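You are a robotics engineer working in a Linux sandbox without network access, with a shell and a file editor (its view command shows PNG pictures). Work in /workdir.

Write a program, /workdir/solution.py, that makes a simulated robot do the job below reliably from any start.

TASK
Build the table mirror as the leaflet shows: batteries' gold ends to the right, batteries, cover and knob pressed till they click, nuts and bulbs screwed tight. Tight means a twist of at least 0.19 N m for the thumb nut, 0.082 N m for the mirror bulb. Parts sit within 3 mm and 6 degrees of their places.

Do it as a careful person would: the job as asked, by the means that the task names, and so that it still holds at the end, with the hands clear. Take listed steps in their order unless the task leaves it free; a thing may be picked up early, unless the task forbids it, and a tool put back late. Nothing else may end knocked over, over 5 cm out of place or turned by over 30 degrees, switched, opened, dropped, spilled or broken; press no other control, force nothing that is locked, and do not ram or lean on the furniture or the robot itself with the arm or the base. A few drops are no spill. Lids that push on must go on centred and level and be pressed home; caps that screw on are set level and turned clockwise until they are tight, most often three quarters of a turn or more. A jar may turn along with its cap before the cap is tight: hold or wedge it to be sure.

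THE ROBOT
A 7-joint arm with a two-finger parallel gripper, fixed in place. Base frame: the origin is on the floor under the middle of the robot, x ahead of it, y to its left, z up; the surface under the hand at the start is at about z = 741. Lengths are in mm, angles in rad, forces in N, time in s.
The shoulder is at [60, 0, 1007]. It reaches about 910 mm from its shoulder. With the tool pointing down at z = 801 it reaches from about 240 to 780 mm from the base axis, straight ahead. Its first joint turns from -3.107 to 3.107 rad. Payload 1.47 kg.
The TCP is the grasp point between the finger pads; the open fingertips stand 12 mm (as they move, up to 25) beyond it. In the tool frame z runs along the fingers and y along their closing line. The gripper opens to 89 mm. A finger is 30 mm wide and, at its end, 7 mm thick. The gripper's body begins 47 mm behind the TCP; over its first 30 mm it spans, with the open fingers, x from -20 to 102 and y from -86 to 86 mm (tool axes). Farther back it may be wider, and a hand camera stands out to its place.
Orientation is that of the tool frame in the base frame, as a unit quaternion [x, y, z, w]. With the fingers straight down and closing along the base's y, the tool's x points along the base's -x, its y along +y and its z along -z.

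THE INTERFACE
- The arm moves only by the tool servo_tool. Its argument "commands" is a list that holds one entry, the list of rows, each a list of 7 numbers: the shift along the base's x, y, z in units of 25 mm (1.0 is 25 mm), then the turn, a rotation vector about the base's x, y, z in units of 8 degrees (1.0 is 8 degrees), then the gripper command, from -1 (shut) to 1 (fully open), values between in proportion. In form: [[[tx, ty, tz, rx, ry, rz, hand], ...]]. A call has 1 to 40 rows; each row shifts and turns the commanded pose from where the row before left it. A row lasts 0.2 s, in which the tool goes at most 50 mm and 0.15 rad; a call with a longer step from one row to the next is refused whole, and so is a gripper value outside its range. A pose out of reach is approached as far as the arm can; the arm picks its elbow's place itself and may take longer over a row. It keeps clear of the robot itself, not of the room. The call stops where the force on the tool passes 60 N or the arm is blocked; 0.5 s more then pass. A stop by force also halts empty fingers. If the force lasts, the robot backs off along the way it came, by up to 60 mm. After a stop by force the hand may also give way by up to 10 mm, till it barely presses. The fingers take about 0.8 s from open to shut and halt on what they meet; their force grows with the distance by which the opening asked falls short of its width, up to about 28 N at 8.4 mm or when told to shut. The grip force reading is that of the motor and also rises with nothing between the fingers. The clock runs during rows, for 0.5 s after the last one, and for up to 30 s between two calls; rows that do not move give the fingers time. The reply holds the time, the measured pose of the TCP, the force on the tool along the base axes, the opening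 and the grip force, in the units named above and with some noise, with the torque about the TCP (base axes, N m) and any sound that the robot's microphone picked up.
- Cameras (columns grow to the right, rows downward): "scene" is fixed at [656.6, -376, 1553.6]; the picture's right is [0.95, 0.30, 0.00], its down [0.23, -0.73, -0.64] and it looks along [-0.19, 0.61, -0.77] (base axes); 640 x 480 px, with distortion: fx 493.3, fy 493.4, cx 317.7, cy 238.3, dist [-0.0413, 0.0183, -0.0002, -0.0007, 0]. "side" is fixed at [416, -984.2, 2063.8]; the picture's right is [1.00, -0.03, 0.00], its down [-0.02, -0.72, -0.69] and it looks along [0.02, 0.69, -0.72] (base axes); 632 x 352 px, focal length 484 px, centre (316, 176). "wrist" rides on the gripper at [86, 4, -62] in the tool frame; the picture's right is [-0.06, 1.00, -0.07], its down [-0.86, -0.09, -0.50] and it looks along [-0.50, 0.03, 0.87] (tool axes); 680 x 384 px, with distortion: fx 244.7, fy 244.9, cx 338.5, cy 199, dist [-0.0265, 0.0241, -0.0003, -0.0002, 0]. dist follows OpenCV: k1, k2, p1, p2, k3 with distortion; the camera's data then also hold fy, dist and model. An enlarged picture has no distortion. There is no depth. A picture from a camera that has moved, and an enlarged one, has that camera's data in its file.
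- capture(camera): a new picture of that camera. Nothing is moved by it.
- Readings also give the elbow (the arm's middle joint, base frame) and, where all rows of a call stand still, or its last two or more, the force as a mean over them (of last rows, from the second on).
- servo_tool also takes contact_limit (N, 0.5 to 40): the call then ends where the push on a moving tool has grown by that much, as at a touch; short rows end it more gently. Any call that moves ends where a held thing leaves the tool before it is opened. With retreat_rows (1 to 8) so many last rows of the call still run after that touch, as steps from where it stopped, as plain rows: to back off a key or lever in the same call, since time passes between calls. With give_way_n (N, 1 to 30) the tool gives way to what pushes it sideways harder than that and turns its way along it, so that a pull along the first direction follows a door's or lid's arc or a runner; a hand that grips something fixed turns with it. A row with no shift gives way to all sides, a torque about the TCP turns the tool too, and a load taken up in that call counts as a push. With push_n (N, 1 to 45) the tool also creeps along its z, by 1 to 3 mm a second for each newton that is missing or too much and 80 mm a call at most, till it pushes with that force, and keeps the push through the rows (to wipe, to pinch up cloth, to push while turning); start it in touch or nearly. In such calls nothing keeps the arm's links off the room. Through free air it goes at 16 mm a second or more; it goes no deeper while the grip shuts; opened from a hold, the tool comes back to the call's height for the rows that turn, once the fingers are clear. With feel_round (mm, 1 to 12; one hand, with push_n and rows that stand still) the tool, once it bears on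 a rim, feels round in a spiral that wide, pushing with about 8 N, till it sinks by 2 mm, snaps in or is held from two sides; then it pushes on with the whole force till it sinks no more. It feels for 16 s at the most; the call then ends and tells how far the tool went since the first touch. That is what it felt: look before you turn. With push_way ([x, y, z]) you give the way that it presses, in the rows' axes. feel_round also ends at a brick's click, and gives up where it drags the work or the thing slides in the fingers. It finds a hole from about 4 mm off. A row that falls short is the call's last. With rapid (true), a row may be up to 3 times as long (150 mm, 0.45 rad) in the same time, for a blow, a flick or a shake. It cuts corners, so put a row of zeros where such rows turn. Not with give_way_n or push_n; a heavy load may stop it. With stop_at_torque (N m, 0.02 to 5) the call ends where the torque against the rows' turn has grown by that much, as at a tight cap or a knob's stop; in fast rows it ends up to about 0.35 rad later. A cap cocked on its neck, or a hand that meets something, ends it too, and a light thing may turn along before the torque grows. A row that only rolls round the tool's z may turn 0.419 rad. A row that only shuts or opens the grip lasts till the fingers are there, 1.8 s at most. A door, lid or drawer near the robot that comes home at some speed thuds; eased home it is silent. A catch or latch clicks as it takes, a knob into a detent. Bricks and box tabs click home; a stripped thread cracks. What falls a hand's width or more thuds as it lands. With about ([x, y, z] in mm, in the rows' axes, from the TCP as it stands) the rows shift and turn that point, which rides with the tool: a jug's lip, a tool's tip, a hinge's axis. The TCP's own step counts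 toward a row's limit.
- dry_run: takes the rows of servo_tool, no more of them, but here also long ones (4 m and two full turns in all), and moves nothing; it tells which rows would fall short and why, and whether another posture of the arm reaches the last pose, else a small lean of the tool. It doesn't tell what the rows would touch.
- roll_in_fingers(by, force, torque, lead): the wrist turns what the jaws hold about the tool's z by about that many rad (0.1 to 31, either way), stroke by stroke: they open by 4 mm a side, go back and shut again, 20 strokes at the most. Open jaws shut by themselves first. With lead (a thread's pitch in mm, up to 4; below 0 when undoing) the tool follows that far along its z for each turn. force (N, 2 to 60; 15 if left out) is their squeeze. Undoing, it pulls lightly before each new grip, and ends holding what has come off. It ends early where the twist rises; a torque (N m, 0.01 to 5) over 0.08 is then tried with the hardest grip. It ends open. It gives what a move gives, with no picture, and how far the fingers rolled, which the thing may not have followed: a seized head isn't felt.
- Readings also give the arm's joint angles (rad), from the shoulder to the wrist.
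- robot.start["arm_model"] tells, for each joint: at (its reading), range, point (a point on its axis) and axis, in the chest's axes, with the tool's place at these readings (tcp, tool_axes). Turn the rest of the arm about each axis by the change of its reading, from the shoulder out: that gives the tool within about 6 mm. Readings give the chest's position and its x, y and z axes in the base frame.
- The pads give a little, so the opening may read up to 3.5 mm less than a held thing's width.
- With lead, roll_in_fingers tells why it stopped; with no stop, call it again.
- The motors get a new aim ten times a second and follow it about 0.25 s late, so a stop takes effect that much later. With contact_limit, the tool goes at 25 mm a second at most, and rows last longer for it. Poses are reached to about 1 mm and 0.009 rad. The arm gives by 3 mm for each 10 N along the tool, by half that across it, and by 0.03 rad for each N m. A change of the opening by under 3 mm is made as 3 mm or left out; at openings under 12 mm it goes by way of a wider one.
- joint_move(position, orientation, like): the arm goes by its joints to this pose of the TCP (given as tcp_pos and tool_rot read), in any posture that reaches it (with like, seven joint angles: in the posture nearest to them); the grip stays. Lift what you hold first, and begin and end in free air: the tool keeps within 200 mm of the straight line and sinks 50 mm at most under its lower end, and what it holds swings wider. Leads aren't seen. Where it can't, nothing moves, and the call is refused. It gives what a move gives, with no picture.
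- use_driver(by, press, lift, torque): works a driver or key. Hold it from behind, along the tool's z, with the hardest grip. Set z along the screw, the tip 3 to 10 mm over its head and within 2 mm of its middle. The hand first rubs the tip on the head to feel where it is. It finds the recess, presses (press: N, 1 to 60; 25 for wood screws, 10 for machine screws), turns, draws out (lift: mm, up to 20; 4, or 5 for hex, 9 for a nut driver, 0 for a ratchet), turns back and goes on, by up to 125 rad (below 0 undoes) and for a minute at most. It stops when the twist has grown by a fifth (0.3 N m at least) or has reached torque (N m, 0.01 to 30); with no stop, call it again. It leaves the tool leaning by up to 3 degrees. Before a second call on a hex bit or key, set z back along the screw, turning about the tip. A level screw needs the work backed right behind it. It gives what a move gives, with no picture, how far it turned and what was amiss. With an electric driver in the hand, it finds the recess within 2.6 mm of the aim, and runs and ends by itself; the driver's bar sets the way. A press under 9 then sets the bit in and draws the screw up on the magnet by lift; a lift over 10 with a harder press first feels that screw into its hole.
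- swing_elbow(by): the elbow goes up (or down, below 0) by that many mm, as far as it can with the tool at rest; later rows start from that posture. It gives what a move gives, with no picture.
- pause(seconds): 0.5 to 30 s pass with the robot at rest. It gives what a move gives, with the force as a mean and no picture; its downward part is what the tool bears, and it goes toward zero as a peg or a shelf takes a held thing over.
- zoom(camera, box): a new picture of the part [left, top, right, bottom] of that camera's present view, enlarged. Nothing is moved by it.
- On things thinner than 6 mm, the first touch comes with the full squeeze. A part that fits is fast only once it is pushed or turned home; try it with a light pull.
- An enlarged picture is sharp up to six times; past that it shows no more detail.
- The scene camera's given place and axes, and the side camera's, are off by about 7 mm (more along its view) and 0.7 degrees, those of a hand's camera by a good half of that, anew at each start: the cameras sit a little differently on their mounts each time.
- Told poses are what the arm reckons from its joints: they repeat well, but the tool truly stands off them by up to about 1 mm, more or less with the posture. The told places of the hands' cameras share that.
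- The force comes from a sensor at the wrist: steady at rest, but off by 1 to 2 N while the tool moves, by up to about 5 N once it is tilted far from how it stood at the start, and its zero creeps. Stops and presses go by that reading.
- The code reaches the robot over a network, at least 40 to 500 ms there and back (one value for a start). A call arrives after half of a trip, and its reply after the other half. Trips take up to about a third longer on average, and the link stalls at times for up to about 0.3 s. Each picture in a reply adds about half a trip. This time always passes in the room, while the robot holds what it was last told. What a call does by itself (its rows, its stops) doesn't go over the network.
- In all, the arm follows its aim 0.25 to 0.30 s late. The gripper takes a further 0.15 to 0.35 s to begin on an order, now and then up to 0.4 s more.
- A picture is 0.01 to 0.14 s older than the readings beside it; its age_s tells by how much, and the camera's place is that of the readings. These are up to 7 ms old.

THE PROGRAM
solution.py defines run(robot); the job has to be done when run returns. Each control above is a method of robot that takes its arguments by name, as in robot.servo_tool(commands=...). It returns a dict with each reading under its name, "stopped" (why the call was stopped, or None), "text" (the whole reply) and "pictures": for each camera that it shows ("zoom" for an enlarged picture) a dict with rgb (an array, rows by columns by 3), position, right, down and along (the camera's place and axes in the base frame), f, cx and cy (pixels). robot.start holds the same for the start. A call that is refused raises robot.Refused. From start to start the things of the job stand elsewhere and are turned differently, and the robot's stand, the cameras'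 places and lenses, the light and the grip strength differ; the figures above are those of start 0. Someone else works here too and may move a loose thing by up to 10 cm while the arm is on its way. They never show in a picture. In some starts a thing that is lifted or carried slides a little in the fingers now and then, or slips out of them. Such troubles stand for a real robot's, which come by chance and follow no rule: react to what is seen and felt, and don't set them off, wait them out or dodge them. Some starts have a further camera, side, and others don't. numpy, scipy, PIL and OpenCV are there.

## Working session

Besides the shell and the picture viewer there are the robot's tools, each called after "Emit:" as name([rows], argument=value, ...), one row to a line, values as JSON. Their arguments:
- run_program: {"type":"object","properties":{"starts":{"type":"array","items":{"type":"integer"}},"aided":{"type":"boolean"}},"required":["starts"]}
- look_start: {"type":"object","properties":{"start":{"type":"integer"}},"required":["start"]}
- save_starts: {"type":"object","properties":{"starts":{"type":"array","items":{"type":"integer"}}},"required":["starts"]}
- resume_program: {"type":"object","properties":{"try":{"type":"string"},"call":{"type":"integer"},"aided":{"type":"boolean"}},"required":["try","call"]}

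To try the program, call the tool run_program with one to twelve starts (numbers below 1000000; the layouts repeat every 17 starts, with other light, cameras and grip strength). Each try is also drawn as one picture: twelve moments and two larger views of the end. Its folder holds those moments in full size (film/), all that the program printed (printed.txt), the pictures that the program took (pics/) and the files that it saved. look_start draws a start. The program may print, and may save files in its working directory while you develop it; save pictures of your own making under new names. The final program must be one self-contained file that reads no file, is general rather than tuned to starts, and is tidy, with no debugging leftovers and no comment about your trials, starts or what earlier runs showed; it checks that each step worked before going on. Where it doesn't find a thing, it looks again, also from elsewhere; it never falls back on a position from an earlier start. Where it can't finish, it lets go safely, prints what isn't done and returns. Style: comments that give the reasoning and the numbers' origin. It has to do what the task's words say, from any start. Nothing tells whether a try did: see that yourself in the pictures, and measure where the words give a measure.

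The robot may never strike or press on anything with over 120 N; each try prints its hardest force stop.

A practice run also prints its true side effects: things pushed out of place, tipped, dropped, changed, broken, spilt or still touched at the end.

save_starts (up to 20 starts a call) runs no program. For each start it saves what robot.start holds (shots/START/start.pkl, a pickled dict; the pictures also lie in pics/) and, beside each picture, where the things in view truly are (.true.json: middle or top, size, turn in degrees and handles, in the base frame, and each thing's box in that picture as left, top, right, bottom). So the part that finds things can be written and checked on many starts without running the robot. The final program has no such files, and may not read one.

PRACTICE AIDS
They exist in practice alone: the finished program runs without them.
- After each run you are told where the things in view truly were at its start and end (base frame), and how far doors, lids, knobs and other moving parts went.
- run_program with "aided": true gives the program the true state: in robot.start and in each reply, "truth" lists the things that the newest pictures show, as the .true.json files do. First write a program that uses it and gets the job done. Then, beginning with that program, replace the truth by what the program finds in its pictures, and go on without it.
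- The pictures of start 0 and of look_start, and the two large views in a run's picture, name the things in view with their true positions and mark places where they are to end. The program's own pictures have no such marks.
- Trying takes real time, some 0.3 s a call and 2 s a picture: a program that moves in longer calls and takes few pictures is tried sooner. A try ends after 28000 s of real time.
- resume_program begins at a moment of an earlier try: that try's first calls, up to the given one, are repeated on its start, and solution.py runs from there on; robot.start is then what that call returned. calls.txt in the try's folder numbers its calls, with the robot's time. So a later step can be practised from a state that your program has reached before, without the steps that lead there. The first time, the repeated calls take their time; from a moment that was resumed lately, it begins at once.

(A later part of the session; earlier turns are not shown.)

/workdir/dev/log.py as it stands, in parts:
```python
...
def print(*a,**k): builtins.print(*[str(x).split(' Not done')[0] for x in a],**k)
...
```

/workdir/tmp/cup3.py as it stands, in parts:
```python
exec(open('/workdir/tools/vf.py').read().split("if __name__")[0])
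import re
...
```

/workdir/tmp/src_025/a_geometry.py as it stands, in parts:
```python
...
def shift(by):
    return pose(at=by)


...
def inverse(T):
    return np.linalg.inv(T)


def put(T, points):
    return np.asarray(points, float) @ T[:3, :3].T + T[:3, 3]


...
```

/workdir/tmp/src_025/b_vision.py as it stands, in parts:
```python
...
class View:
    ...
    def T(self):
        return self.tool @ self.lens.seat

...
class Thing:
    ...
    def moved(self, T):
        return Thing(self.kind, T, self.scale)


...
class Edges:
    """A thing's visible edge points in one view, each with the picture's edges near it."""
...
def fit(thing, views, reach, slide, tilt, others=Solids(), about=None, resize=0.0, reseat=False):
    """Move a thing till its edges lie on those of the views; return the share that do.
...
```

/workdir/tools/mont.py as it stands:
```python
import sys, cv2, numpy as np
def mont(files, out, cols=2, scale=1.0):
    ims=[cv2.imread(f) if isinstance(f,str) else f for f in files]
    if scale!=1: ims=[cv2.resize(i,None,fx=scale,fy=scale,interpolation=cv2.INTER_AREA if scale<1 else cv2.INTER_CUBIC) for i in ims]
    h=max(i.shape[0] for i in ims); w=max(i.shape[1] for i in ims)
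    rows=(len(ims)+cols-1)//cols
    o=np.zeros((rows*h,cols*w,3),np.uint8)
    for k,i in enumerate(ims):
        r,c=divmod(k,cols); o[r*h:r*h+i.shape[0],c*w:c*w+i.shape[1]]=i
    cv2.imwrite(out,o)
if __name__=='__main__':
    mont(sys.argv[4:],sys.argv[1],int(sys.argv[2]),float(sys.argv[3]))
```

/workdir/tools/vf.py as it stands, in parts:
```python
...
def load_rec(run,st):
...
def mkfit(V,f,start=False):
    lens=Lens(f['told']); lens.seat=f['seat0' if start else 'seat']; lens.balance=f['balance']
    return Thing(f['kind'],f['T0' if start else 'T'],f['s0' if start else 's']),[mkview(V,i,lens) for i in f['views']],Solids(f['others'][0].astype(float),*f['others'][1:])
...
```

```bash
cd /workdir && cat src/e_finding.py src/g_grasps.py; grep -n "pane" -A14 src/c_shapes.py | head -80; ls runs/025_start320/pics | tail -70 | head -40; tail -30 runs/025_start320/calls.txt
```

```text
# ---------------------------------------------------------------------------
# Finding things: colours give guesses, and the fit of the edges tells which are right.
# ---------------------------------------------------------------------------

SEEN = 0.6                    # a thing that is there shows about 0.8 of its edges, a wrong guess about 0.4
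GLIMPSED = 0.42               # a pale bulb over the white base, or half hidden by the fingers, shows down to 0.5
LYING = turn(np.pi / 2 * Y)
FACES = {"battery": [LYING], "bulb": [np.eye(4), LYING], "cup": [np.eye(4), LYING],
         "pillar": [np.eye(4)] + [LYING @ turn(k * np.pi / 2 * Z) for k in range(4)]}
# What to look for from above, where that differs from the model: the pane's upright ends tell where it stops.
SIGNS = {"leaflet": leaflet_shape(140), "base": Shape(), "pane": pane_shape(end_marks=range(34, 120, 12))}
SIGNS["base"].block((-130, 130), (-70, 70), (0, DECK), WHITE)


def rests(kind, scale):
    """The poses in which a thing can rest on the plane z = 0, with its middle over the origin."""
    shape = SHAPES[kind]
    return [shift(-scale * np.r_[put(T, shape.middle)[:2], put(T, shape.skin)[:, 2].min()]) @ T
            for T in FACES.get(kind, [np.eye(4)])]


def fit_resting(bench, thing, views, reach, height=3.0, resize=0.0):
    """Fit a thing that rests on something: one that stands is upright, one that lies may slope."""
    about = frame(Z, thing.T[:3, 2 if thing.lying else 0], thing.middle)
    if not thing.lying:
        thing.T = about @ shift(-thing.scale * thing.shape.middle)
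    tilt = (0, 0.1, 0.15) if thing.lying else (0, 0, 0.15)
    return fit(thing, views, reach, (reach, reach, height), tilt, bench.obstacles(thing), about, resize=resize)


class Layers:
    """Views laid on horizontal squares round centre. Only what is at a square's height coincides on it."""

    def __init__(self, views, centre, radius, cell):
        self.views, self.centre, self.cell = views, centre, cell
        ticks = np.arange(-radius, radius + 1, cell)
        self.grid = centre * [1, 1, 0] + ticks[:, None, None] * X + ticks[None, :, None] * Y
        self.pictures = []          # not a number where they show the hand
        for view in views:
            uv = np.stack(np.meshgrid(*[np.linspace(0, n - 1, n // 8) for n in view.size]), -1)
            hand = view.hand().hide(view.eye, view.on_plane(uv, centre[2]).reshape(-1, 3), 2).reshape(uv.shape[:2])
            self.pictures.append(view.rgb * view.lens.balance)
            self.pictures[-1][cv2.resize(np.float32(hand), view.size) > 0] = np.nan
        self.edge_maps = {}

    def _lay(self, pictures, height):
        last, seen = len(self.grid) - 1, []
        corners = np.array([[0, 0], [0, last], [last, 0], [last, last]])
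        for view, picture in zip(self.views, pictures):
            q = put(inverse(view.T), self.grid[corners[:, 1], corners[:, 0]] + height * Z)
            warp = cv2.getPerspectiveTransform(np.float32(view.f * q[:, :2] / q[:, 2:] + view.centre), np.float32(corners))
            seen.append(cv2.warpPerspective(picture, warp, (last + 1, last + 1), borderValue=(np.nan,) * 3))
        return np.array(seen)

    @staticmethod
    def _mean(seen):
        return np.nansum(seen, 0) / np.float32(np.isfinite(seen).sum(0) + 0.2)

    def colours(self, colour):
        """A function of the height: how well each place has the colour, in the mean of the views and at the least."""
        matches = [np.float32(likeness(picture, colour)) for picture in self.pictures]

        @functools.cache
        def at(height):
            seen = self._lay(matches, height)
            return self._mean(seen), np.nan_to_num(np.fmin.reduce(seen), nan=0.5)
        return at

    def edges(self, height):
        """Each place's edge: its strength, up to 1, times the cosine and the sine of twice its normal's heading."""
        if height not in self.edge_maps:
            x, y = np.gradient(np.sqrt(self._lay(self.pictures, height) + 8), axis=(1, 2))
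            xx, xy, yy = (np.einsum("...k,...k", a, b) for a, b in ((x, x), (x, y), (y, y)))
            size = xx + yy + 0.5        # grain and noise stay under 0.5
            self.edge_maps[height] = self._mean((xx - yy) / size), self._mean(2 * xy / size)
        return self.edge_maps[height]

    def probes(self, points, table):
        """For each point of a thing: its height, the thing's places that keep it on the square, and where it is then."""
        def window(by):
            return slice(max(by, 0), len(self.grid) + min(by, 0))

        for i, j, k in np.rint(points / self.cell).astype(int):
            yield table + k * self.cell, (window(-i), window(-j)), (window(i), window(j))


def guesses(bench, kind, layers):
    """Poses, the likeliest first, where the kind's colours fill its outline and end there, and a part's edges show."""
    shape, scale = SIGNS.get(kind, SHAPES[kind]), 1.0 if kind == "leaflet" else bench.scale
    cell, colours, found = layers.cell, functools.cache(layers.colours), []
    # Parts may lie on the table, a tray, its ribs, the rack, one another or the base. They score 0.5 to 0.9.
    floors, least = ((1, 6, 12, 18, DECK), 0.33) if kind in KIT else ((0,), 0.15)
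    for face, rest in enumerate(rests(kind, scale)):
        rows = shape.edges(put(inverse(rest), 3000 * Z) / scale, shape.radius / 6)
        coloured, half_span = rows[:, 9] != ANY, np.hypot(*put(rest, rows[:, :3] * scale).T[:2]).max()
        yaws = np.arange(0, 2 * np.pi / (len(symmetries(kind)) if rest[2, 2] > 0.5 else 1), 2 * cell / half_span)
        for yaw, floor in itertools.product(yaws, floors):
            if kind == "leaflet" and level(yaw + np.pi / 2) @ bench.outward(layers.centre) < 0.2:
                continue        # it faces the robot
            score, T = np.zeros(layers.grid.shape[:2], np.float32), raised(turn(yaw * Z), floor * scale) @ rest
            points, outward = put(T, rows[:, :3] * scale), unit(rows[:, 6:9] @ T[:3, :3].T * [1, 1, 0])
            for outside, by in enumerate((-cell, 1.3 * cell)):
                probes = layers.probes((points + by * outward)[coloured], bench.table)
                for colour, (height, here, there) in zip(rows[coloured, 9], probes):
                    score[here] += np.float32((1 - 2 * outside) / coloured.sum()) * colours(colour)(height)[outside][there]
            if kind in KIT:
                for (x, y, _), (height, here, there) in zip(outward, layers.probes(points, bench.table)):
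                    for share, layer in zip((x * x - y * y, 2 * x * y), layers.edges(height)):
                        score[here] += np.float32(share / len(points)) * layer[there]
                score /= 1 + coloured.any()
            for i, j in np.argwhere((score > least) & (score == cv2.dilate(score, np.ones((9, 9))))):
                found.append((score[i, j], face, yaw, shift(layers.grid[i, j] + bench.table * Z) @ T))
    kept = []
    for _, face, yaw, T in sorted(found, key=lambda guess: -guess[0]):
        thing = Thing(kind, T, scale)
        if all(face != f or abs(wrap(yaw - a)) > 1.2 or np.hypot(*(thing.middle - p)[:2]) > 6 * cell for f, a, p in kept):
            kept.append((face, yaw, thing.middle))
            yield thing


def find(bench, kind, count, layers, resize=0.0, least=SEEN):
    """Add up to count things of this kind to the bench; return them."""
    def new(thing):
        return all(other.solids().distance([thing.middle])[0] > 0
                   and (other.kind not in KIT and kind in KIT or np.linalg.norm(other.middle - thing.middle) > 5 * layers.cell)
                   for other in bench.things)

    tried, found = list(itertools.islice(filter(new, guesses(bench, kind, layers)), 4 + 4 * count)), []
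    for thing in tried:
        thing.share = fit_resting(bench, thing, layers.views, 2.5 * layers.cell, 3 if kind in KIT else 0.5, resize)
    for thing in sorted(tried, key=lambda thing: -thing.share):
        if thing.share > least and new(thing) and len(found) < count:
            found.append(thing)
            bench.things.append(thing)
    return found
# ---------------------------------------------------------------------------
# Choosing a grasp that has room and reach both where a part lies and where it goes.
# ---------------------------------------------------------------------------

# A family of grasps: the closing line and the width there, the middle of the gripped faces,
# the leans round the closing line (degrees), how far the fingertips pass that middle (best
# first), how far the pads may sit aside, and an extra cost. Costs only rank the choices. The
# pads give by 2 mm, so they must overlap a flat face by 5. Leaning, a finger's corner fits a gap.
Family = namedtuple("Family", "across width middle leans depths asides cost")
FAMILIES = {
    "battery": [Family(Y, 14, (0, 0, 0), (90, 80, 100), (5.5, 4, 2.5), (0, 6, 12, 18, 24, 29), 0),
                Family(Z, 48.6, (0, 0, 0), (0,), (5, 2, 0, -2), (0, 6, 11, 15), 0.3),
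                *(Family(Y, 14, (0, 0, z), (45, 60, 120, 135), (4,), (13,), 0) for z in (-14, -7, 0, 7, 14))],
    "cover": [Family(Y, 12, (0, 0, 8.3), (0,), (4,), (0, 6), 0), Family(Y, 12, (0, 0, 8.3), (12,), (1,), (0,), 1),
              Family(X, 32, (0, 0, 8.3), (0, 12), (4, 1), (0,), 1)],
    "pillar": [Family(across, width, (2, 0, 115), (0, 12, 25, 45), (16, 8, 0), (0,), cost)
               for across, width, cost in ((Y, 20, 0), (-Y, 20, 0), (X, 26, 0.3), (-X, 26, 0.3))],
    "pane": [Family(Y, 4, (0, 0, 112), (0, 12), (16,), (0,), 0)],
    "bar": [Family(Y, 32, (0, 0, 8), (0,), (6, 3), (0, 12), 0)],
    "nut": [Family(Y, 26.8, (0, 0, 9.2), (0, 10, 20, 30), (7, 4, 1), (0, 5, 9, 12), 0)],
    "knob": [Family(Y, 30, (0, 0, 8.5), (0, 10, 20, 30), (6.5, 3, -1), (0, 5, 9), 0)],
    "cup": [Family(Y, 40, (0, 0, 42), (0, 10, 20, 30, 45), (14, 6), (0, 6), 0)],
    "bulb": [Family(Y, 28, (0, 0, 40), (0, 10, 20), (12, 6), (0, 6), 0),
             Family(Y, 28, (0, 0, 32), (35, 45, 55), (6, 3.5, 1, -1.5), (0,), 0.1),
             Family(Y, 28, (0, 0, 36), (90, 75, 105, 60, 120), (9, 5, 2, 0), (0, 12), 0.2),
             Family(Z, 62, (0, 0, 31), (0,), (9, 5, 2), (0, 6), 1.5)],
}
Grasp = namedtuple("Grasp", "cost T width")                 # T is the tool's pose in the part's axes
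Stance = namedtuple("Stance", "cost which opening")         # one of several tool poses, and how wide to open there
Plan = namedtuple("Plan", "cost grasp start opening goal parting")
NO_STANCE = Stance(np.inf, None, None)
STEEPEST = 1.1      # leaning farther, the hand's body is on the table


def grasps(thing):
    found = []
    for family in FAMILIES[thing.kind]:
        down = -X if family.across[2] else -Z
        square = frame(down, np.cross(family.across, down), np.multiply(family.middle, thing.scale))
        width = family.width * thing.scale
        for lean, depth, aside in itertools.product(family.leans, family.depths, family.asides):
            for signed_lean, signed_aside in itertools.product({lean, -lean}, {aside, -aside}):
                T = square @ turn(np.radians(signed_lean) * Y) @ shift([signed_aside, 0, depth - fingertip(width)])
                found.append(Grasp(family.cost + 0.25 * family.depths.index(depth) + min(aside / 12, 1) * aside / 12, T, width))
    return sorted(found, key=lambda grasp: grasp.cost)


def backed(T, by):
    """The tool pose T, drawn back by the steepest way that keeps the pads in their planes."""
    return shift(by * unit(Z - T[2, 1] * T[:3, 1])) @ T


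def stand_off(T, rise):
    """Where the hand waits over its goal T: up, and back so that the camera sees past the part."""
    return shift((rise + 22) * Z - 20 * unit(T[:3, 0] * [1, 1, 0])) @ T


def tilts_of(poses):
    return np.arccos(np.clip(-poses[:, 2, 2], -1, 1))


def best_stance(bench, poses, width, obstacles, rise, limit=np.inf, gaps=(6, 3.5, 2)):
    """The best of these tool poses for the hand to come down to, round something of that width."""
    tilts = tilts_of(poses)
    usable = np.flatnonzero(tilts < STEEPEST)
    if not len(usable):
        return NO_STANCE
    joints, ease = bench.chain.solve([poses[usable], raised(poses[usable], rise + 12),
                                      [stand_off(T, rise) for T in poses[usable]]])
    ease = ease.reshape(3, -1).min(0)
    costs = np.where(ease > 0, 0.8 * tilts[usable] + 2 * np.maximum(0.25 - ease, 0), np.inf)
    costs += 0.02 * np.abs(joints[:len(usable), 6] - bench.arm.reading["joint angles"][6])
    for failed in bench.failed_grips:       # what has not worked is tried again last
        away = np.linalg.norm(poses[usable, :3, 3] - failed[:3, 3], axis=1)
        costs += 0.5 * (away < 2) + (away < 6) * (np.abs(poses[usable, :3, 1] @ failed[:3, 1]) > 0.95)
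    best = NO_STANCE
    for k in np.argsort(costs):
        T = poses[usable[k]]
        if costs[k] >= min(best.cost, limit):
            break
        way = [backed(T, 12)] + [raised(backed(T, 35), by) for by in (0, 30, 65, 105, 145)]
        # 0.5 mm is what poses are known to; with 2 mm there is room to spare.
        shut = hand_hull(round(width)).clearance(T, obstacles, 2)
        for rank, side_gap in enumerate(gaps if shut > 0.5 else ()):
            hull = hand_hull(round(width + 2 * side_gap))
            room = min(shut, hull.clearance(T, obstacles, 2))
            cost = costs[k] + 0.2 * rank + 0.5 * (2 - room) ** 2
            if (room > 0.5 and cost < min(best.cost, limit) and bench.forearm_room(joints[k], obstacles) > 10
                    and all(hull.clearance(step, obstacles, 1) > 0.5 for step in way)):
                best = Stance(cost, usable[k], width + 2 * side_gap)
    return best


def suits_mounting(kind, grasp):
    """What is screwed must be held along its axis. A battery gets into its well only if held square by its sides."""
    if kind in THREADS:
        return np.abs(grasp.T[:2, 2:]).max() < 1e-3
    return kind != "battery" or np.abs(grasp.T[2, 1:]).max() < 1e-3


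def plan_move(bench, thing, choices, rise, to_mount=False, left_out=(), limit=np.inf):
    """The cheapest way to take thing to a goal pose, from the first list of them that has a way, or None."""
    obstacles, turns = bench.obstacles(thing, *left_out), symmetries(thing.kind)
    if thing.lying and len(turns) > 2:
        thing.T = frame(thing.T[:3, 2], Z, thing.T[:3, 3])
    starts, best = thing.T @ turns, None
    options = [grasp for grasp in grasps(thing) if not to_mount or suits_mounting(thing.kind, grasp)]
    taking = functools.cache(lambda k: best_stance(bench, starts @ options[k].T, options[k].width, obstacles, 22))
    for goals in choices:
        ends = np.concatenate([goal @ turns for goal in goals])
        if to_mount and thing.kind == "battery":        # from a leaning finger it would roll off askew
            ends = ends[np.abs(ends[:, 2, 1]) < 1e-3]
        for k, grasp in enumerate(options):
            if grasp.cost >= limit or tilts_of(ends @ grasp.T).min() >= STEEPEST or taking(k) is NO_STANCE:
                continue
            cost = grasp.cost + taking(k).cost
            leave = best_stance(bench, ends @ grasp.T, grasp.width, obstacles, rise, limit - cost, gaps=(3, 2, 1.5))
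            if leave is not NO_STANCE:
                limit = cost + leave.cost
                best = Plan(limit, grasp, starts[taking(k).which], taking(k).opening, ends[leave.which], leave.opening)
        if best:
            break
    return best
6:KIT = {"pane": 1, "pillar": 2, "bar": 1, "cup": 1, "bulb": 3, "cover": 1, "knob": 1, "battery": 2, "nut": 2}
7-DECK = 31.0                   # the base's top face
8-ROD_X, ROD_Y, ROD_TOP = 100.0, 44.0, 192.5
9-WELL_Y, CELL_PITCH = -26.0, 28.0
10-PLUS_X = 42.0                 # the red marks, at the batteries' gold ends
11-CUP_AT, KNOB_AT = (-85.0, -30.0), (85.0, -30.0)
12-SHAFT_TOP = 43.0
13-PILLAR_TOP, PANE_TOP = 130.0, 124.0
14-BAR_TOP, SOCKET_TOP, SOCKET_PITCH = 16.0, 29.5, 52.0
15-NUT_TOP, KNOB_TOP, CUP_TOP, COVER_TOP, BULB_TOP = 14.2, 17.0, 55.0, 14.0, 62.0
16-CELL_RADIUS, CELL_HALF, BULB_RADIUS = 7.0, 24.3, 14.0
17-TRAY_FLOOR, RIM_TOP, RACK_TOP = 5.0, 15.5, 20.0
18-# A thread's pitch, the task's twist with 0.03 N m to spare, the part's width, and the fingertips' height on it.
19-Thread = namedtuple("Thread", "pitch torque width tips")
20-THREADS = {"nut": Thread(1.25, 0.22, 26.8, 5), "bulb": Thread(2.75, 0.11, 28, 28)}
--
85:def pane_shape(end_marks=()):
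86-    """Its faces mirror the room, so only the bluish rims are of use."""
87-    shape = Shape()
88-    shape.block((-91.5, 91.5), (-2, 2), (0, PANE_TOP))
89-    shape.patch((-91.5, 91.5), (-2, 2), PANE_TOP, GLASS)
90-    for x, y in itertools.product((-1, 1), repeat=2):
91-        shape.line((91.5 * x, 2 * y, 0), (91.5 * x, 2 * y, PANE_TOP), x * X, y * Y, ANY)
92-    for x, z in itertools.product((-1, 1), end_marks):
93-        shape.line((91.5 * x, -2, z), (91.5 * x, 2, z), Z, x * X, ANY, True)
94-    return shape
95-
96-
97-def bar_shape():
98-    shape = Shape()
99-    shape.block((-118, 118), (-16, 16), (0, BAR_TOP), WHITE)
--
144:    "pane": pane_shape(), "bar": bar_shape(), "tray": tray_shape(), "rack": rack_shape(),
145-    "nut": turned_shape([(13.4, 4.3), (13.4, NUT_TOP - 0.5), (12.9, NUT_TOP)], ANY, 4.3),
146-    "knob": turned_shape([(15, 0), (15, KNOB_TOP - 1), (14, KNOB_TOP)], PINK),
147-    "cup": turned_shape([(19.9, 1), (19.9, CUP_TOP - 0.5), (19.4, CUP_TOP)], ANY, 16.8),
148-    "bulb": turned_shape([(10.6, 12), (13, 16), (13, 24.5), (14, 32), (14, 48), (12.1, 55), (7, 60.1),
149-                          (0, BULB_TOP)], CREAM, smooth=True),
150-}
151-SHAPES["bulb"].lathe([(3.5, 0.3), (5.7, 2.5), (5.7, 12)], ANY, smooth=True)
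152-SHAPES["nut"].solids += Solids.cylinder(9, (0, 4.3))
153-SHAPES["cup"].rings.append((4.2 * Z, 19.9, (1, 0), (0, 1), ANY, True))     # a groove, which tells foot from mouth
154-
155-
156-def symmetries(kind):
157-    """The turns that leave a thing as it is; round ones are tried every 10 degrees."""
158:    count = {"pillar": 1, "base": 1, "leaflet": 1, "rack": 1, "cover": 2, "pane": 2, "bar": 2, "tray": 2}.get(kind, 36)
159-    return np.array([turn(2 * np.pi * k / count * Z) for k in range(count)])
160-
161-
162-def fingertip(width):
163-    """How far the fingertips stand beyond the TCP: they swing on links of 55 mm."""
164-    return float(np.sqrt(55.0 ** 2 - (width / 2 - 8.9) ** 2) - 30.0)
165-
166-
167-def hand_solids(width, with_camera=True):
168-    """The hand in the tool's axes: finger plates, their ribs and links, the body and the camera."""
169-    tip, solids = fingertip(width), Solids()
170-    for side in (-1, 1):
171-        for x, inner, outer, back, front in ((16, 0, 7, 40, 0), (8, 7, 13.5, 42, 8), (13, 2, 17.5, 56, 40),
172-                                             (6, 15, 33, 70, 50), (6, 30, 51 - width / 9, 90, 60)):
436_zoom.json
436_zoom.png
437_zoom.json
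437_zoom.png
439_zoom.json
439_zoom.png
440_zoom.json
440_zoom.png
444_zoom.json
444_zoom.png
447_zoom.json
447_zoom.png
448_zoom.json
448_zoom.png
450_zoom.json
450_zoom.png
451_zoom.json
451_zoom.png
453_zoom.json
453_zoom.png
454_zoom.json
454_zoom.png
458_zoom.json
458_zoom.png
461_zoom.json
461_zoom.png
462_zoom.json
462_zoom.png
464_zoom.json
464_zoom.png
465_zoom.json
465_zoom.png
468_zoom.json
468_zoom.png
469_zoom.json
469_zoom.png
473_zoom.json
473_zoom.png
476_zoom.json
476_zoom.png
433 710.9 s zoom
434 713.1 s joint_move
435 713.5 s zoom
436 714.1 s zoom
437 716.1 s joint_move
438 716.5 s zoom
439 717.2 s zoom
440 718.7 s servo_tool
441 720.4 s joint_move
442 721.9 s servo_tool
443 722.3 s zoom
444 724.2 s servo_tool
445 726.2 s servo_tool
446 726.6 s zoom
447 727.2 s zoom
448 729.5 s joint_move
449 729.9 s zoom
450 730.5 s zoom
451 732.6 s joint_move
452 733.0 s zoom
453 733.7 s zoom
454 735.2 s servo_tool
455 737.1 s joint_move
456 738.4 s servo_tool
457 738.8 s zoom
458 740.7 s servo_tool
459 742.7 s servo_tool
460 743.1 s zoom
461 743.7 s zoom
462 746.6 s servo_tool
```

```bash
cd /workdir && cat tools/dev.py tools/build.py; cat tools/ed.py; ls tools; ls runs/025_start320; cat runs/025_start320/printed.txt | tail -60
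```

```text
"""loads src/*.py into this namespace, plus drawing helpers"""
import glob,pickle,sys,time,os
sys.path.insert(0,'/workdir/tools')
from mont import mont
for _f in sorted(glob.glob('/workdir/src/[a-y]_*.py')): exec(compile(open(_f).read(),_f,'exec'))
np.set_printoptions(precision=2,suppress=True,linewidth=170)
def load_shots(run,st,lens=None):
    d=pickle.load(open(f'/workdir/runs/{run}_start{st}/shots.pkl','rb'))
    if lens is None:
        rel=[inverse(pose(sh['R'],sh['p']))@camera_pose(sh['pic']) for sh in d['shots']]
        lens=Lens(pose(Rotation.from_matrix([r[:3,:3] for r in rel]).mean().as_matrix(),np.mean([r[:3,3] for r in rel],0)))
    V=[]
    for sh in d['shots']:
        p=dict(sh['pic']); p['rgb']=cv2.imdecode(p['rgb'],1); v=View(p,lens,sh['width']); v.tag=sh['tag']; V.append(v)
    return d,lens,V
def draw(view,things,others=None,spread=0.45):
    im=np.clip(255*(view.rgb*view.lens.balance/255)**0.8,0,255).astype(np.uint8)[:,:,::-1].copy()
    for t in things:
        e=Edges(t,view,1.0,others if others is not None else all_solids([o for o in things if o is not t]))
        if not e.count: continue
        miss,r,_=e.compare(t,spread)
        for uv,k in zip(e.uv,r): cv2.circle(im,tuple(np.round(uv*4).astype(int)),4,(0,255,0) if k>0.12 else (0,0,255),-1,cv2.LINE_AA,2)
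    return im
def truth_things(tr,s=None):
    s=s or tr[0]['size'][0]/260; out=[]
    for t in tr:
        k=t['name'].split()[-1]; yaw=np.radians(t['yaw']); c=np.array(t['centre']); T=frame(Z,level(yaw),[c[0],c[1],t['foot_top_z'][0]])
        if k=='leaflet': continue
        if k=='tray' and 'bulb' in t['name']: out.append(Thing('rack',T,s))
        if k=='pillar': T=T@shift([-2*s,0,0])
        if k=='battery': T=frame(level(yaw),Z,c)
        if k=='bulb' and t['tilt']>45: T=frame(level(yaw-np.pi/2),Z,c)@shift([0,0,-31*s])
        out.append(Thing(k,T,s))
    return out
"""build.py [dev files...]: concatenates src/[a-y]_*.py (+ dev hooks) into solution.py"""
import glob,sys
parts=[open(f).read().strip('\n') for f in sorted(glob.glob('/workdir/src/[0a-y]_*.py'))]
parts+=[open('/workdir/dev/'+f+'.py').read() for f in sys.argv[1:]]
s='\n\n\n'.join(parts)+'\n'
s=s.replace('"""\n\n\nimport','"""\n\nimport')
compile(s,'solution.py','exec'); open('/workdir/solution.py','w').write(s); print(len(s.splitlines()),'lines')
def sub(f,a,b,n=1):
    p='/workdir/'+(f if '/' in f else 'src/'+f)+'.py'; s=open(p).read()
    assert s.count(a)>=1 and (n==0 or s.count(a)==n),(f,s.count(a),a[:60])
    open(p,'w').write(s.replace(a,b))
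def fn(f,name,new,indent=''):
    """replace a whole def"""
    import re
    p='/workdir/'+(f if '/' in f else 'src/'+f)+'.py'; s=open(p).read()
    m=re.search(r'^'+indent+r'def '+name+r'\(.*?(?=\n+(?:'+(indent+r'\S|' if indent else '')+r'\S)|\n*\Z)',s,re.S|re.M); assert m,name
    s=s[:m.start()]+new.strip('\n')+s[m.end():]
    open(p,'w').write(re.sub(r'\n{4,}','\n\n\n',s))
ba0.py
build.py
det.py
dev.py
ed.py
errs.py
explib.py
ext.py
fr.py
inh_all.py
inh_collect.py
inh_replay.py
lay.py
lay2.py
leaf.py
lg.py
low.py
mock.py
mont.py
nuts.py
ortho.py
panex.py
plan.py
refine.py
res.py
shares.py
show.py
sm.py
state.py
tight.py
tw.py
vf.py
yaw.py
calls.txt
film
film.png
pics
printed.txt
solution.py
Stopped, since the pane has been moved. Not done: pane, light bar, left nut, right nut, left bulb, middle bulb, right bulb, cup, knob.
```

```bash
cd /workdir && cp solution.py tmp/solution_025.py && cat dev/log.py dev/goon.py && python3 tools/build.py log goon && cat tools/vf.py tools/lg.py
```

```text
# dev hooks: log calls, views and fits to files
import pickle, time, traceback, builtins
np.set_printoptions(precision=2,suppress=True,linewidth=200)
_L={}
def note(*a):
    if 'f' not in _L: _L['f']=open('log.txt','w'); _L['p']=open('rec.pkl','wb'); _L['n']=0; _L['k']=0
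    builtins.print(*a,file=_L['f'],flush=True)
def rec(*a): pickle.dump(a,_L['p']); _L['p'].flush()
_STD=('t:','tcp_pos','tool_rot','ft_force','ft_torque','width','gripper_force','joint angles','elbow','chest','mean force','joints allow')
_call=Arm.call
def _c(self,control,**k):
    r=_call(self,control,**k); R=self.reading
    opt={a:b for a,b in k.items() if a not in('commands','position','orientation','like')}
    extra=' | '.join(l for l in R['text'].split('\n') if l and not l.startswith(_STD))
    n=len(k['commands'][0]) if 'commands' in k else ''
    note('   .',R['t'],control[:5],n,opt or '',R['tcp_pos'],'err',self.tool[:3,3]-self.aim[:3,3],'F',self.force,'M',R['ft_torque'],'w',R['width'],R['gripper_force'],'q3,7',R['joint angles'][2],R['joint angles'][6],extra[:400])
    return r
Arm.call=_c
_vi=View.__init__
def _v(self,picture,lens,width):
    _vi(self,picture,lens,width)
    if 'f' not in _L: note('')
    self.id=_L['n']; _L['n']+=1
    p=dict(picture); p['rgb']=cv2.imencode('.jpg',np.ascontiguousarray(p['rgb'][:,:,::-1]),[cv2.IMWRITE_JPEG_QUALITY,93,cv2.IMWRITE_JPEG_SAMPLING_FACTOR,cv2.IMWRITE_JPEG_SAMPLING_FACTOR_444])[1]
    rec('view',self.id,p,width)
View.__init__=_v
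_fit=fit
def fit(thing,views,reach,slide,tilt,others=Solids(),about=None,**k):
    T0,s0,seat0=thing.T.copy(),thing.scale,views[0].lens.seat.copy(); m0=thing.middle
    sh=_fit(thing,views,reach,slide,tilt,others,about,**k); lens=views[0].lens
    rec('fit',_L['k'],dict(kind=thing.kind,T0=T0,s0=s0,T=thing.T,s=thing.scale,views=[v.id for v in views],args=(reach,slide,tilt),others=(others.T.astype('f4'),others.half.astype('f4'),others.round),about=about,k=k,share=sh,seat0=seat0,seat=lens.seat,told=lens.told_seat,balance=lens.balance))
    note('  fit',_L['k'],thing.kind,'v%d+%d'%(views[0].id,len(views)),'r',reach,'share %.2f'%sh,'at',thing.middle,'moved',thing.middle-m0,'turn',np.degrees(turn_between(T0,thing.T)),'s %.4f'%thing.scale if k.get('resize') else '')
    _L['k']+=1
    return sh
def _rel(B,T): return put(inverse(B.base.T),T[:3,3])/B.scale
def _wrap(name,show=None):
    f=globals()[name]
    def g(B,*a,**k):
        lab=[getattr(x,'name',None) or getattr(x,'kind',None) or (x if isinstance(x,str) else '') for x in a]; t0=time.process_time()
        note('=====' if name in('mount','prepare') else ' >',name,*lab,'t',B.arm.reading['t'])
        if name=='mount': rec('state',B.arm.reading['t'],dict(things=[(t.kind,t.T,t.scale,t in B.mounted) for t in B.things],table=B.table,seat=B.lens.seat,told=B.lens.told_seat,balance=B.lens.balance,aim=B.arm.aim,opening=B.arm.opening))
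        try: r=f(B,*a,**k)
        except Setback as e:
            if not hasattr(e,'told'): e.told=1; note('SETBACK in',name,':',e)
            raise
        if show: note(' <',name,show(B,r,*a),'cpu %.1f'%(time.process_time()-t0))
        return r
    globals()[name]=g
def _plan(B,p,t,*a):
    if not p: return None
    tl=lambda T: round(np.degrees(angle_between((T@p.grasp.T)[:3,2],-Z)))
    return 'cost %.2f g%.2f w%.0f open %.0f part %.0f tilt %d %d'%(p.cost,p.grasp.cost,p.grasp.width,p.opening,p.parting,tl(p.start),tl(p.goal)),put(p.grasp.T,fingertip(p.grasp.width)*Z)
for _n in 'mount prepare scan inspect take set_down lay_out recover draw_base_nearer press screw check_seat make_room put_back'.split(): _wrap(_n)
_wrap('find',lambda B,r,*a:[t.middle.round() for t in r]); _wrap('plan_move',_plan)
_wrap('look_in_hand',lambda B,r:(put(B.in_hand,B.held.shape.middle*B.scale),B.in_hand[:3,2]*57.3))
_wrap('track_base',lambda B,r,*a:(r,B.base.T[:3,3],np.degrees(heading(B.base.T[:3,0]))))
_wrap('offset',lambda B,r,*a:np.array(r)*[1,1,57.3])
_wrap('lower',lambda B,r,*a:(r,_rel(B,B.arm.tool@B.in_hand)))
_run=run
def print(*a,**k): builtins.print(*[str(x).split(' Not done')[0] for x in a],**k)
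def run(robot):
    note('start'); z=robot.zoom
    class R:
        def __getattr__(s,n): return getattr(robot,n)
        def zoom(s,**k):
            r=z(**k)
            if 'truth' in r: rec('truth',r.get('t'),_L['n'],r['truth'])
            return r
    try: _run(R())
    except Exception: note(traceback.format_exc()); builtins.print('exception',traceback.format_exc()[-300:])
_insist=insist
def insist(B,tries,step,*a):
    try: _insist(B,min(tries,5),step,*a)
    except Setback as e:
        if not a or a[0].kind not in('bulb','cup','nut','battery'): raise
        note('GAVEUP',a[0].name); builtins.print('gave up',a[0].name)
2145 lines
"""vf.py run start cols scale ids...: draws fits (fN: all its views, fN.k: k-th) or raw views (vN)"""
exec(open('/workdir/tools/dev.py').read())
def load_rec(run,st):
    V={};F={};O=[]; f=open(f'/workdir/runs/{run}_start{st}/rec.pkl','rb')
    while True:
        try: r=pickle.load(f)
        except Exception: break
        if r[0]=='view': V[r[1]]=r[2:]
        elif r[0]=='fit': F[r[1]]=r[2]
        else: O.append(r)
    return V,F,O
def mkview(V,i,lens):
    p=dict(V[i][0]); p['rgb']=cv2.imdecode(p['rgb'],1)[:,:,::-1]; v=View(p,lens,V[i][1]); v.id=i; return v
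def mkfit(V,f,start=False):
    lens=Lens(f['told']); lens.seat=f['seat0' if start else 'seat']; lens.balance=f['balance']
    return Thing(f['kind'],f['T0' if start else 'T'],f['s0' if start else 's']),[mkview(V,i,lens) for i in f['views']],Solids(f['others'][0].astype(float),*f['others'][1:])
if __name__=='__main__' and sys.argv[0].endswith('vf.py'):
    ims=[]; run=sys.argv[1]; V,F,_=load_rec(run,sys.argv[2])
    for a in sys.argv[5:]:
        if a[0]=='s': V,F,_=load_rec(run,a[1:]); continue
        if a[0]=='v': new=[cv2.imdecode(V[int(a[1:])][0]['rgb'],1)]
        else:
            n,*k=a[1:].split('.'); t,vs,o=mkfit(V,F[int(n)]); new=[draw(v,[t],o) for v in ([vs[int(x)] for x in k] or vs)]
        for im in new: cv2.putText(im,a,(5,20),0,0.7,(0,255,255),2); ims.append(im)
    mont(ims,'/workdir/tmp/a.png',int(sys.argv[3]),float(sys.argv[4]))
"""lg.py run start [section-regex] [-a]: compact log"""
import sys,re
f=f'/workdir/runs/{sys.argv[1]}_start{sys.argv[2]}/log.txt'; pat=sys.argv[3] if len(sys.argv)>3 and sys.argv[3][0]!='-' else '.'
on=pat=='.'
for l in open(f):
    l=l.rstrip()
    if l.startswith('====='): on=bool(re.search(pat,l))
    if not on: continue
    if l.startswith('   .'):
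        if '-q' in sys.argv and 'heard' not in l: continue
        if '-a' not in sys.argv and not re.search(r"heard|stopped|roll_|push_n",l): continue
        l=re.sub(r"the force on the tool changed.*","touch",l); l=re.sub(r" q3,7 \S+ \S+","",l); l=l.replace("'contact_limit'","cl")
        if '-m' not in sys.argv: l=re.sub(r" M \[.*?\]","",l)
    if l.startswith('  fit') and ('-q' in sys.argv or '-n' in sys.argv): continue
    l=re.sub(r"np\.\w+\((.*?)\)",r"\1",l); l=re.sub(r"(\.\d\d)\d{3,}",r"\1",l)
    l=re.sub(r"\[([^\]]*)\]",lambda m:'['+re.sub(r"-?\d+\.\d*",lambda x:'%g'%(round(float(x[0]),2 if '-m' in sys.argv else 1)+0),m[1]).replace(',','').strip()+']',l)
    print(re.sub(r" +"," ",l)[:420])
```

Emit:
run_program(starts=[320])

```text
start 320: the program ran to its end; ended at 713 s after 456 calls; force stops 0; side effects: none; picture: runs/026_start320/film.png
truly, at the start (base frame, mm): table mirror base middle [445.0, 454.0, 836.0], turned -19.0 degrees; grooved pillar middle [123.0, 646.0, 810.0], turned -46.0 degrees; grooved pillar middle [189.0, 534.0, 810.0], turned -63.0 degrees; mirror pane middle [231.0, 643.0, 807.0], turned 118.0 degrees; light bar middle [117.0, 578.0, 769.0], turned 122.0 degrees; brush cup middle [657.0, 83.0, 774.0], turned 22.0 degrees; battery middle [549.0, 202.0, 758.0], turned 141.0 degrees; battery middle [521.0, 169.0, 754.0], turned 72.0 degrees; battery cover middle [589.0, 118.0, 754.0], turned 57.0 degrees; thumb nut middle [565.0, 233.0, 754.0], turned -92.0 degrees; thumb nut middle [604.0, 207.0, 754.0], turned 101.0 degrees; mirror bulb middle [613.0, 281.0, 780.0], turned 160.0 degrees; mirror bulb middle [670.0, 235.0, 780.0], turned -177.0 degrees; mirror bulb middle [759.0, 162.0, 777.0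], turned -84.0 degrees; dimmer knob middle [688.0, 139.0, 755.0], turned -40.0 degrees; mirror frame tray middle [161.0, 606.0, 755.0], turned -62.0 degrees
truly, at the end (base frame, mm): table mirror base middle [445.0, 454.0, 836.0], turned -19.0 degrees; grooved pillar middle [550.0, 464.0, 836.0], turned 161.0 degrees; grooved pillar middle [369.0, 526.0, 836.0], turned -19.0 degrees; mirror pane middle [231.0, 643.0, 807.0], turned 118.0 degrees; light bar middle [117.0, 578.0, 769.0], turned 122.0 degrees; brush cup middle [657.0, 83.0, 774.0], turned 22.0 degrees; battery middle [441.0, 443.0, 761.0], turned -20.0 degrees; battery middle [433.0, 417.0, 761.0], turned -18.0 degrees; battery cover middle [437.0, 430.0, 780.0], turned 161.0 degrees; thumb nut middle [565.0, 233.0, 754.0], turned -92.0 degrees; thumb nut middle [604.0, 207.0, 754.0], turned 101.0 degrees; mirror bulb middle [614.0, 281.0, 780.0], turned 160.0 degrees; mirror bulb middle [670.0, 235.0, 780.0], turned -177.0 degrees; mirror bulb middle [759.0, 162.0, 777.0], turned -84.0 degrees; dimmer knob middle [688.0, 139.0, 755.0], turned -40.0 degrees; mirror frame tray middle [161.0, 606.0, 755.0], turned -62.0 degrees
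Stopped, since the pane has been moved.
```

```bash
cd /workdir && python3 tools/lg.py 026 320 pane | grep -E "pane|SETBACK" | head -50
```

```text
===== mount pane t 597.3
 > inspect pane t 597.3
 fit 269 pane v161+2 r 6 share 0.95 at [232.1 643.2 807] moved [-0.7 0.7 -0.6] turn [0 0 0.1]
 fit 270 pane v161+2 r 6 share 0.95 at [232.1 643.2 807] moved [-0.7 0.7 -0.6] turn [0 0 0.1]
 > offset pane pane t 605.6
 > plan_move pane t 605.6
 > take pane t 605.6
 fit 275 pane v165+1 r 2.5 share 0.69 at [235.1 637.4 807] moved [3 -5.8 0] turn [0 0 -0.1]
SETBACK in take : the pane has been moved
===== mount pane t 616.2
 > inspect pane t 616.2
 fit 277 pane v168+2 r 6 share 0.66 at [234.3 639.2 807.1] moved [-0.8 1.9 0.2] turn [0 0 0.1]
 fit 278 pane v168+2 r 6 share 0.66 at [234.3 639.2 807.1] moved [-0.8 1.9 0.2] turn [0 0 0.1]
 > offset pane pane t 622.5
 > plan_move pane t 622.5
 > take pane t 622.5
 fit 283 pane v172+1 r 2.5 share 0.71 at [237.4 633.3 807.1] moved [3.1 -6 0] turn [0 0 -0.1]
SETBACK in take : the pane has been moved
===== mount pane t 632.8
 > inspect pane t 632.8
 fit 285 pane v175+2 r 6 share 0.59 at [237.1 633.7 807.5] moved [-0.3 0.4 0.4] turn [0 0 0]
 fit 286 pane v175+2 r 6 share 0.59 at [237.1 633.7 807.5] moved [-0.3 0.4 0.4] turn [0 0 0]
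SETBACK in inspect : the pane is no longer where it was
===== mount pane t 644.4
 > find pane t 662.6
 fit 288 pane v181+12 r 5.0 share 0.95 at [232.2 643.3 807.2] moved [-0.9 1.6 -1.5] turn [0 0 -0.9]
 fit 289 pane v181+12 r 5.0 share 0.61 at [244.1 620.4 807] moved [1 -1.3 -1.8] turn [0 0 -0.9]
 fit 290 pane v181+12 r 5.0 share 0.65 at [221 664.7 807.3] moved [-0.1 1 -1.4] turn [0 0 -0.9]
 fit 291 pane v181+12 r 5.0 share 0.56 at [251.8 605.7 806.7] moved [-1.3 2 -2] turn [0 0 -0.9]
 fit 292 pane v181+12 r 5.0 share 0.49 at [264.4 581.6 807.6] moved [1.3 -4.1 -1.1] turn [0 0 -0.9]
 fit 293 pane v181+12 r 5.0 share 0.46 at [267.6 575.5 807] moved [-1.6 1.8 -1.7] turn [0 0 -0.9]
 fit 294 pane v181+12 r 5.0 share 0.65 at [215.2 675.9 807.1] moved [0 -1.8 -1.6] turn [0 0 1.7]
 fit 295 pane v181+12 r 5.0 share 0.37 at [282.6 546.7 807.1] moved [-0.5 -1 -1.6] turn [0 0 -0.9]
 > inspect pane t 662.6
 fit 296 pane v193+2 r 6 share 0.94 at [232.1 643.2 806.9] moved [-0.1 -0.1 -0.3] turn [0 0 0]
 fit 297 pane v193+2 r 6 share 0.94 at [232.1 643.2 806.9] moved [-0.1 -0.1 -0.3] turn [0 0 0]
 > inspect pane t 673.2
 fit 302 pane v197+2 r 6 share 0.94 at [232 643 806.8] moved [-0.1 -0.1 -0.1] turn [0 0 0]
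 fit 303 pane v197+2 r 6 share 0.94 at [232 643 806.8] moved [-0.1 -0.1 -0.1] turn [0 0 0]
 > offset pane pane t 679.6
 > plan_move pane t 679.6
 > take pane t 679.6
 fit 308 pane v201+1 r 2.5 share 0.69 at [234.9 638 806.8] moved [2.9 -5 0] turn [0 0 -0.1]
SETBACK in take : the pane has been moved
===== mount pane t 689.9
 > inspect pane t 689.9
 fit 310 pane v204+2 r 6 share 0.94 at [232.2 643 807] moved [-2.7 5 0.3] turn [0 0 0.1]
 fit 311 pane v204+2 r 6 share 0.94 at [232.2 643 807] moved [-2.7 5 0.3] turn [0 0 0.1]
 > offset pane pane t 696.9
 > plan_move pane t 696.9
```

```bash
cd /workdir && python3 tools/vf.py 026 320 3 0.8 f269 f275 && cat > tmp/p1.py <<'E'
exec(open('/workdir/tools/vf.py').read().split("if __name__")[0])
V,F,O=load_rec('026','320')
f=F[275]
t,vs,o=mkfit(V,f,True)
print(f['args'],f['about'])
print('fixed',fit(t.moved(t.T),vs,2.5,(0.01,2.5,0.3),(0,0,0.15),o,f['about']))
for dx in range(-12,13,2):
    u=t.moved(t.T@shift(dx*X)); print(dx,round(fit(u,vs,1,(0.01,0.5,0.1),(0,0,0.02),o),2))
e=Edges(t,vs[0],2.5,o); print(e.count); 
for z in (124,):
    m=abs(e.model[:,2]-124)<.1; print('top',m.sum(),'ends',(abs(e.model[:,0])>91.4).sum(), 'upright',(~m).sum())
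print(put(inverse(t.T),vs[0].eye))
E
python3 tmp/p1.py
```

```text
(2.5, (2.5, 2.5, 0.3), (0, 0, 0.15)) [[  0.46   0.89   0.   232.1 ]
 [ -0.89   0.46   0.   643.17]
 [  0.    -0.     1.   806.96]
 [  0.     0.     0.     1.  ]]
fixed 0.6717162242934952
-12 0.81
-10 0.79
-8 0.76
-6 0.73
-4 0.7
-2 0.68
0 0.67
2 0.69
4 0.67
6 0.67
8 0.67
10 0.66
12 0.64
310
top 192 ends 120 upright 118
[-74.11   4.54 232.4 ]
```

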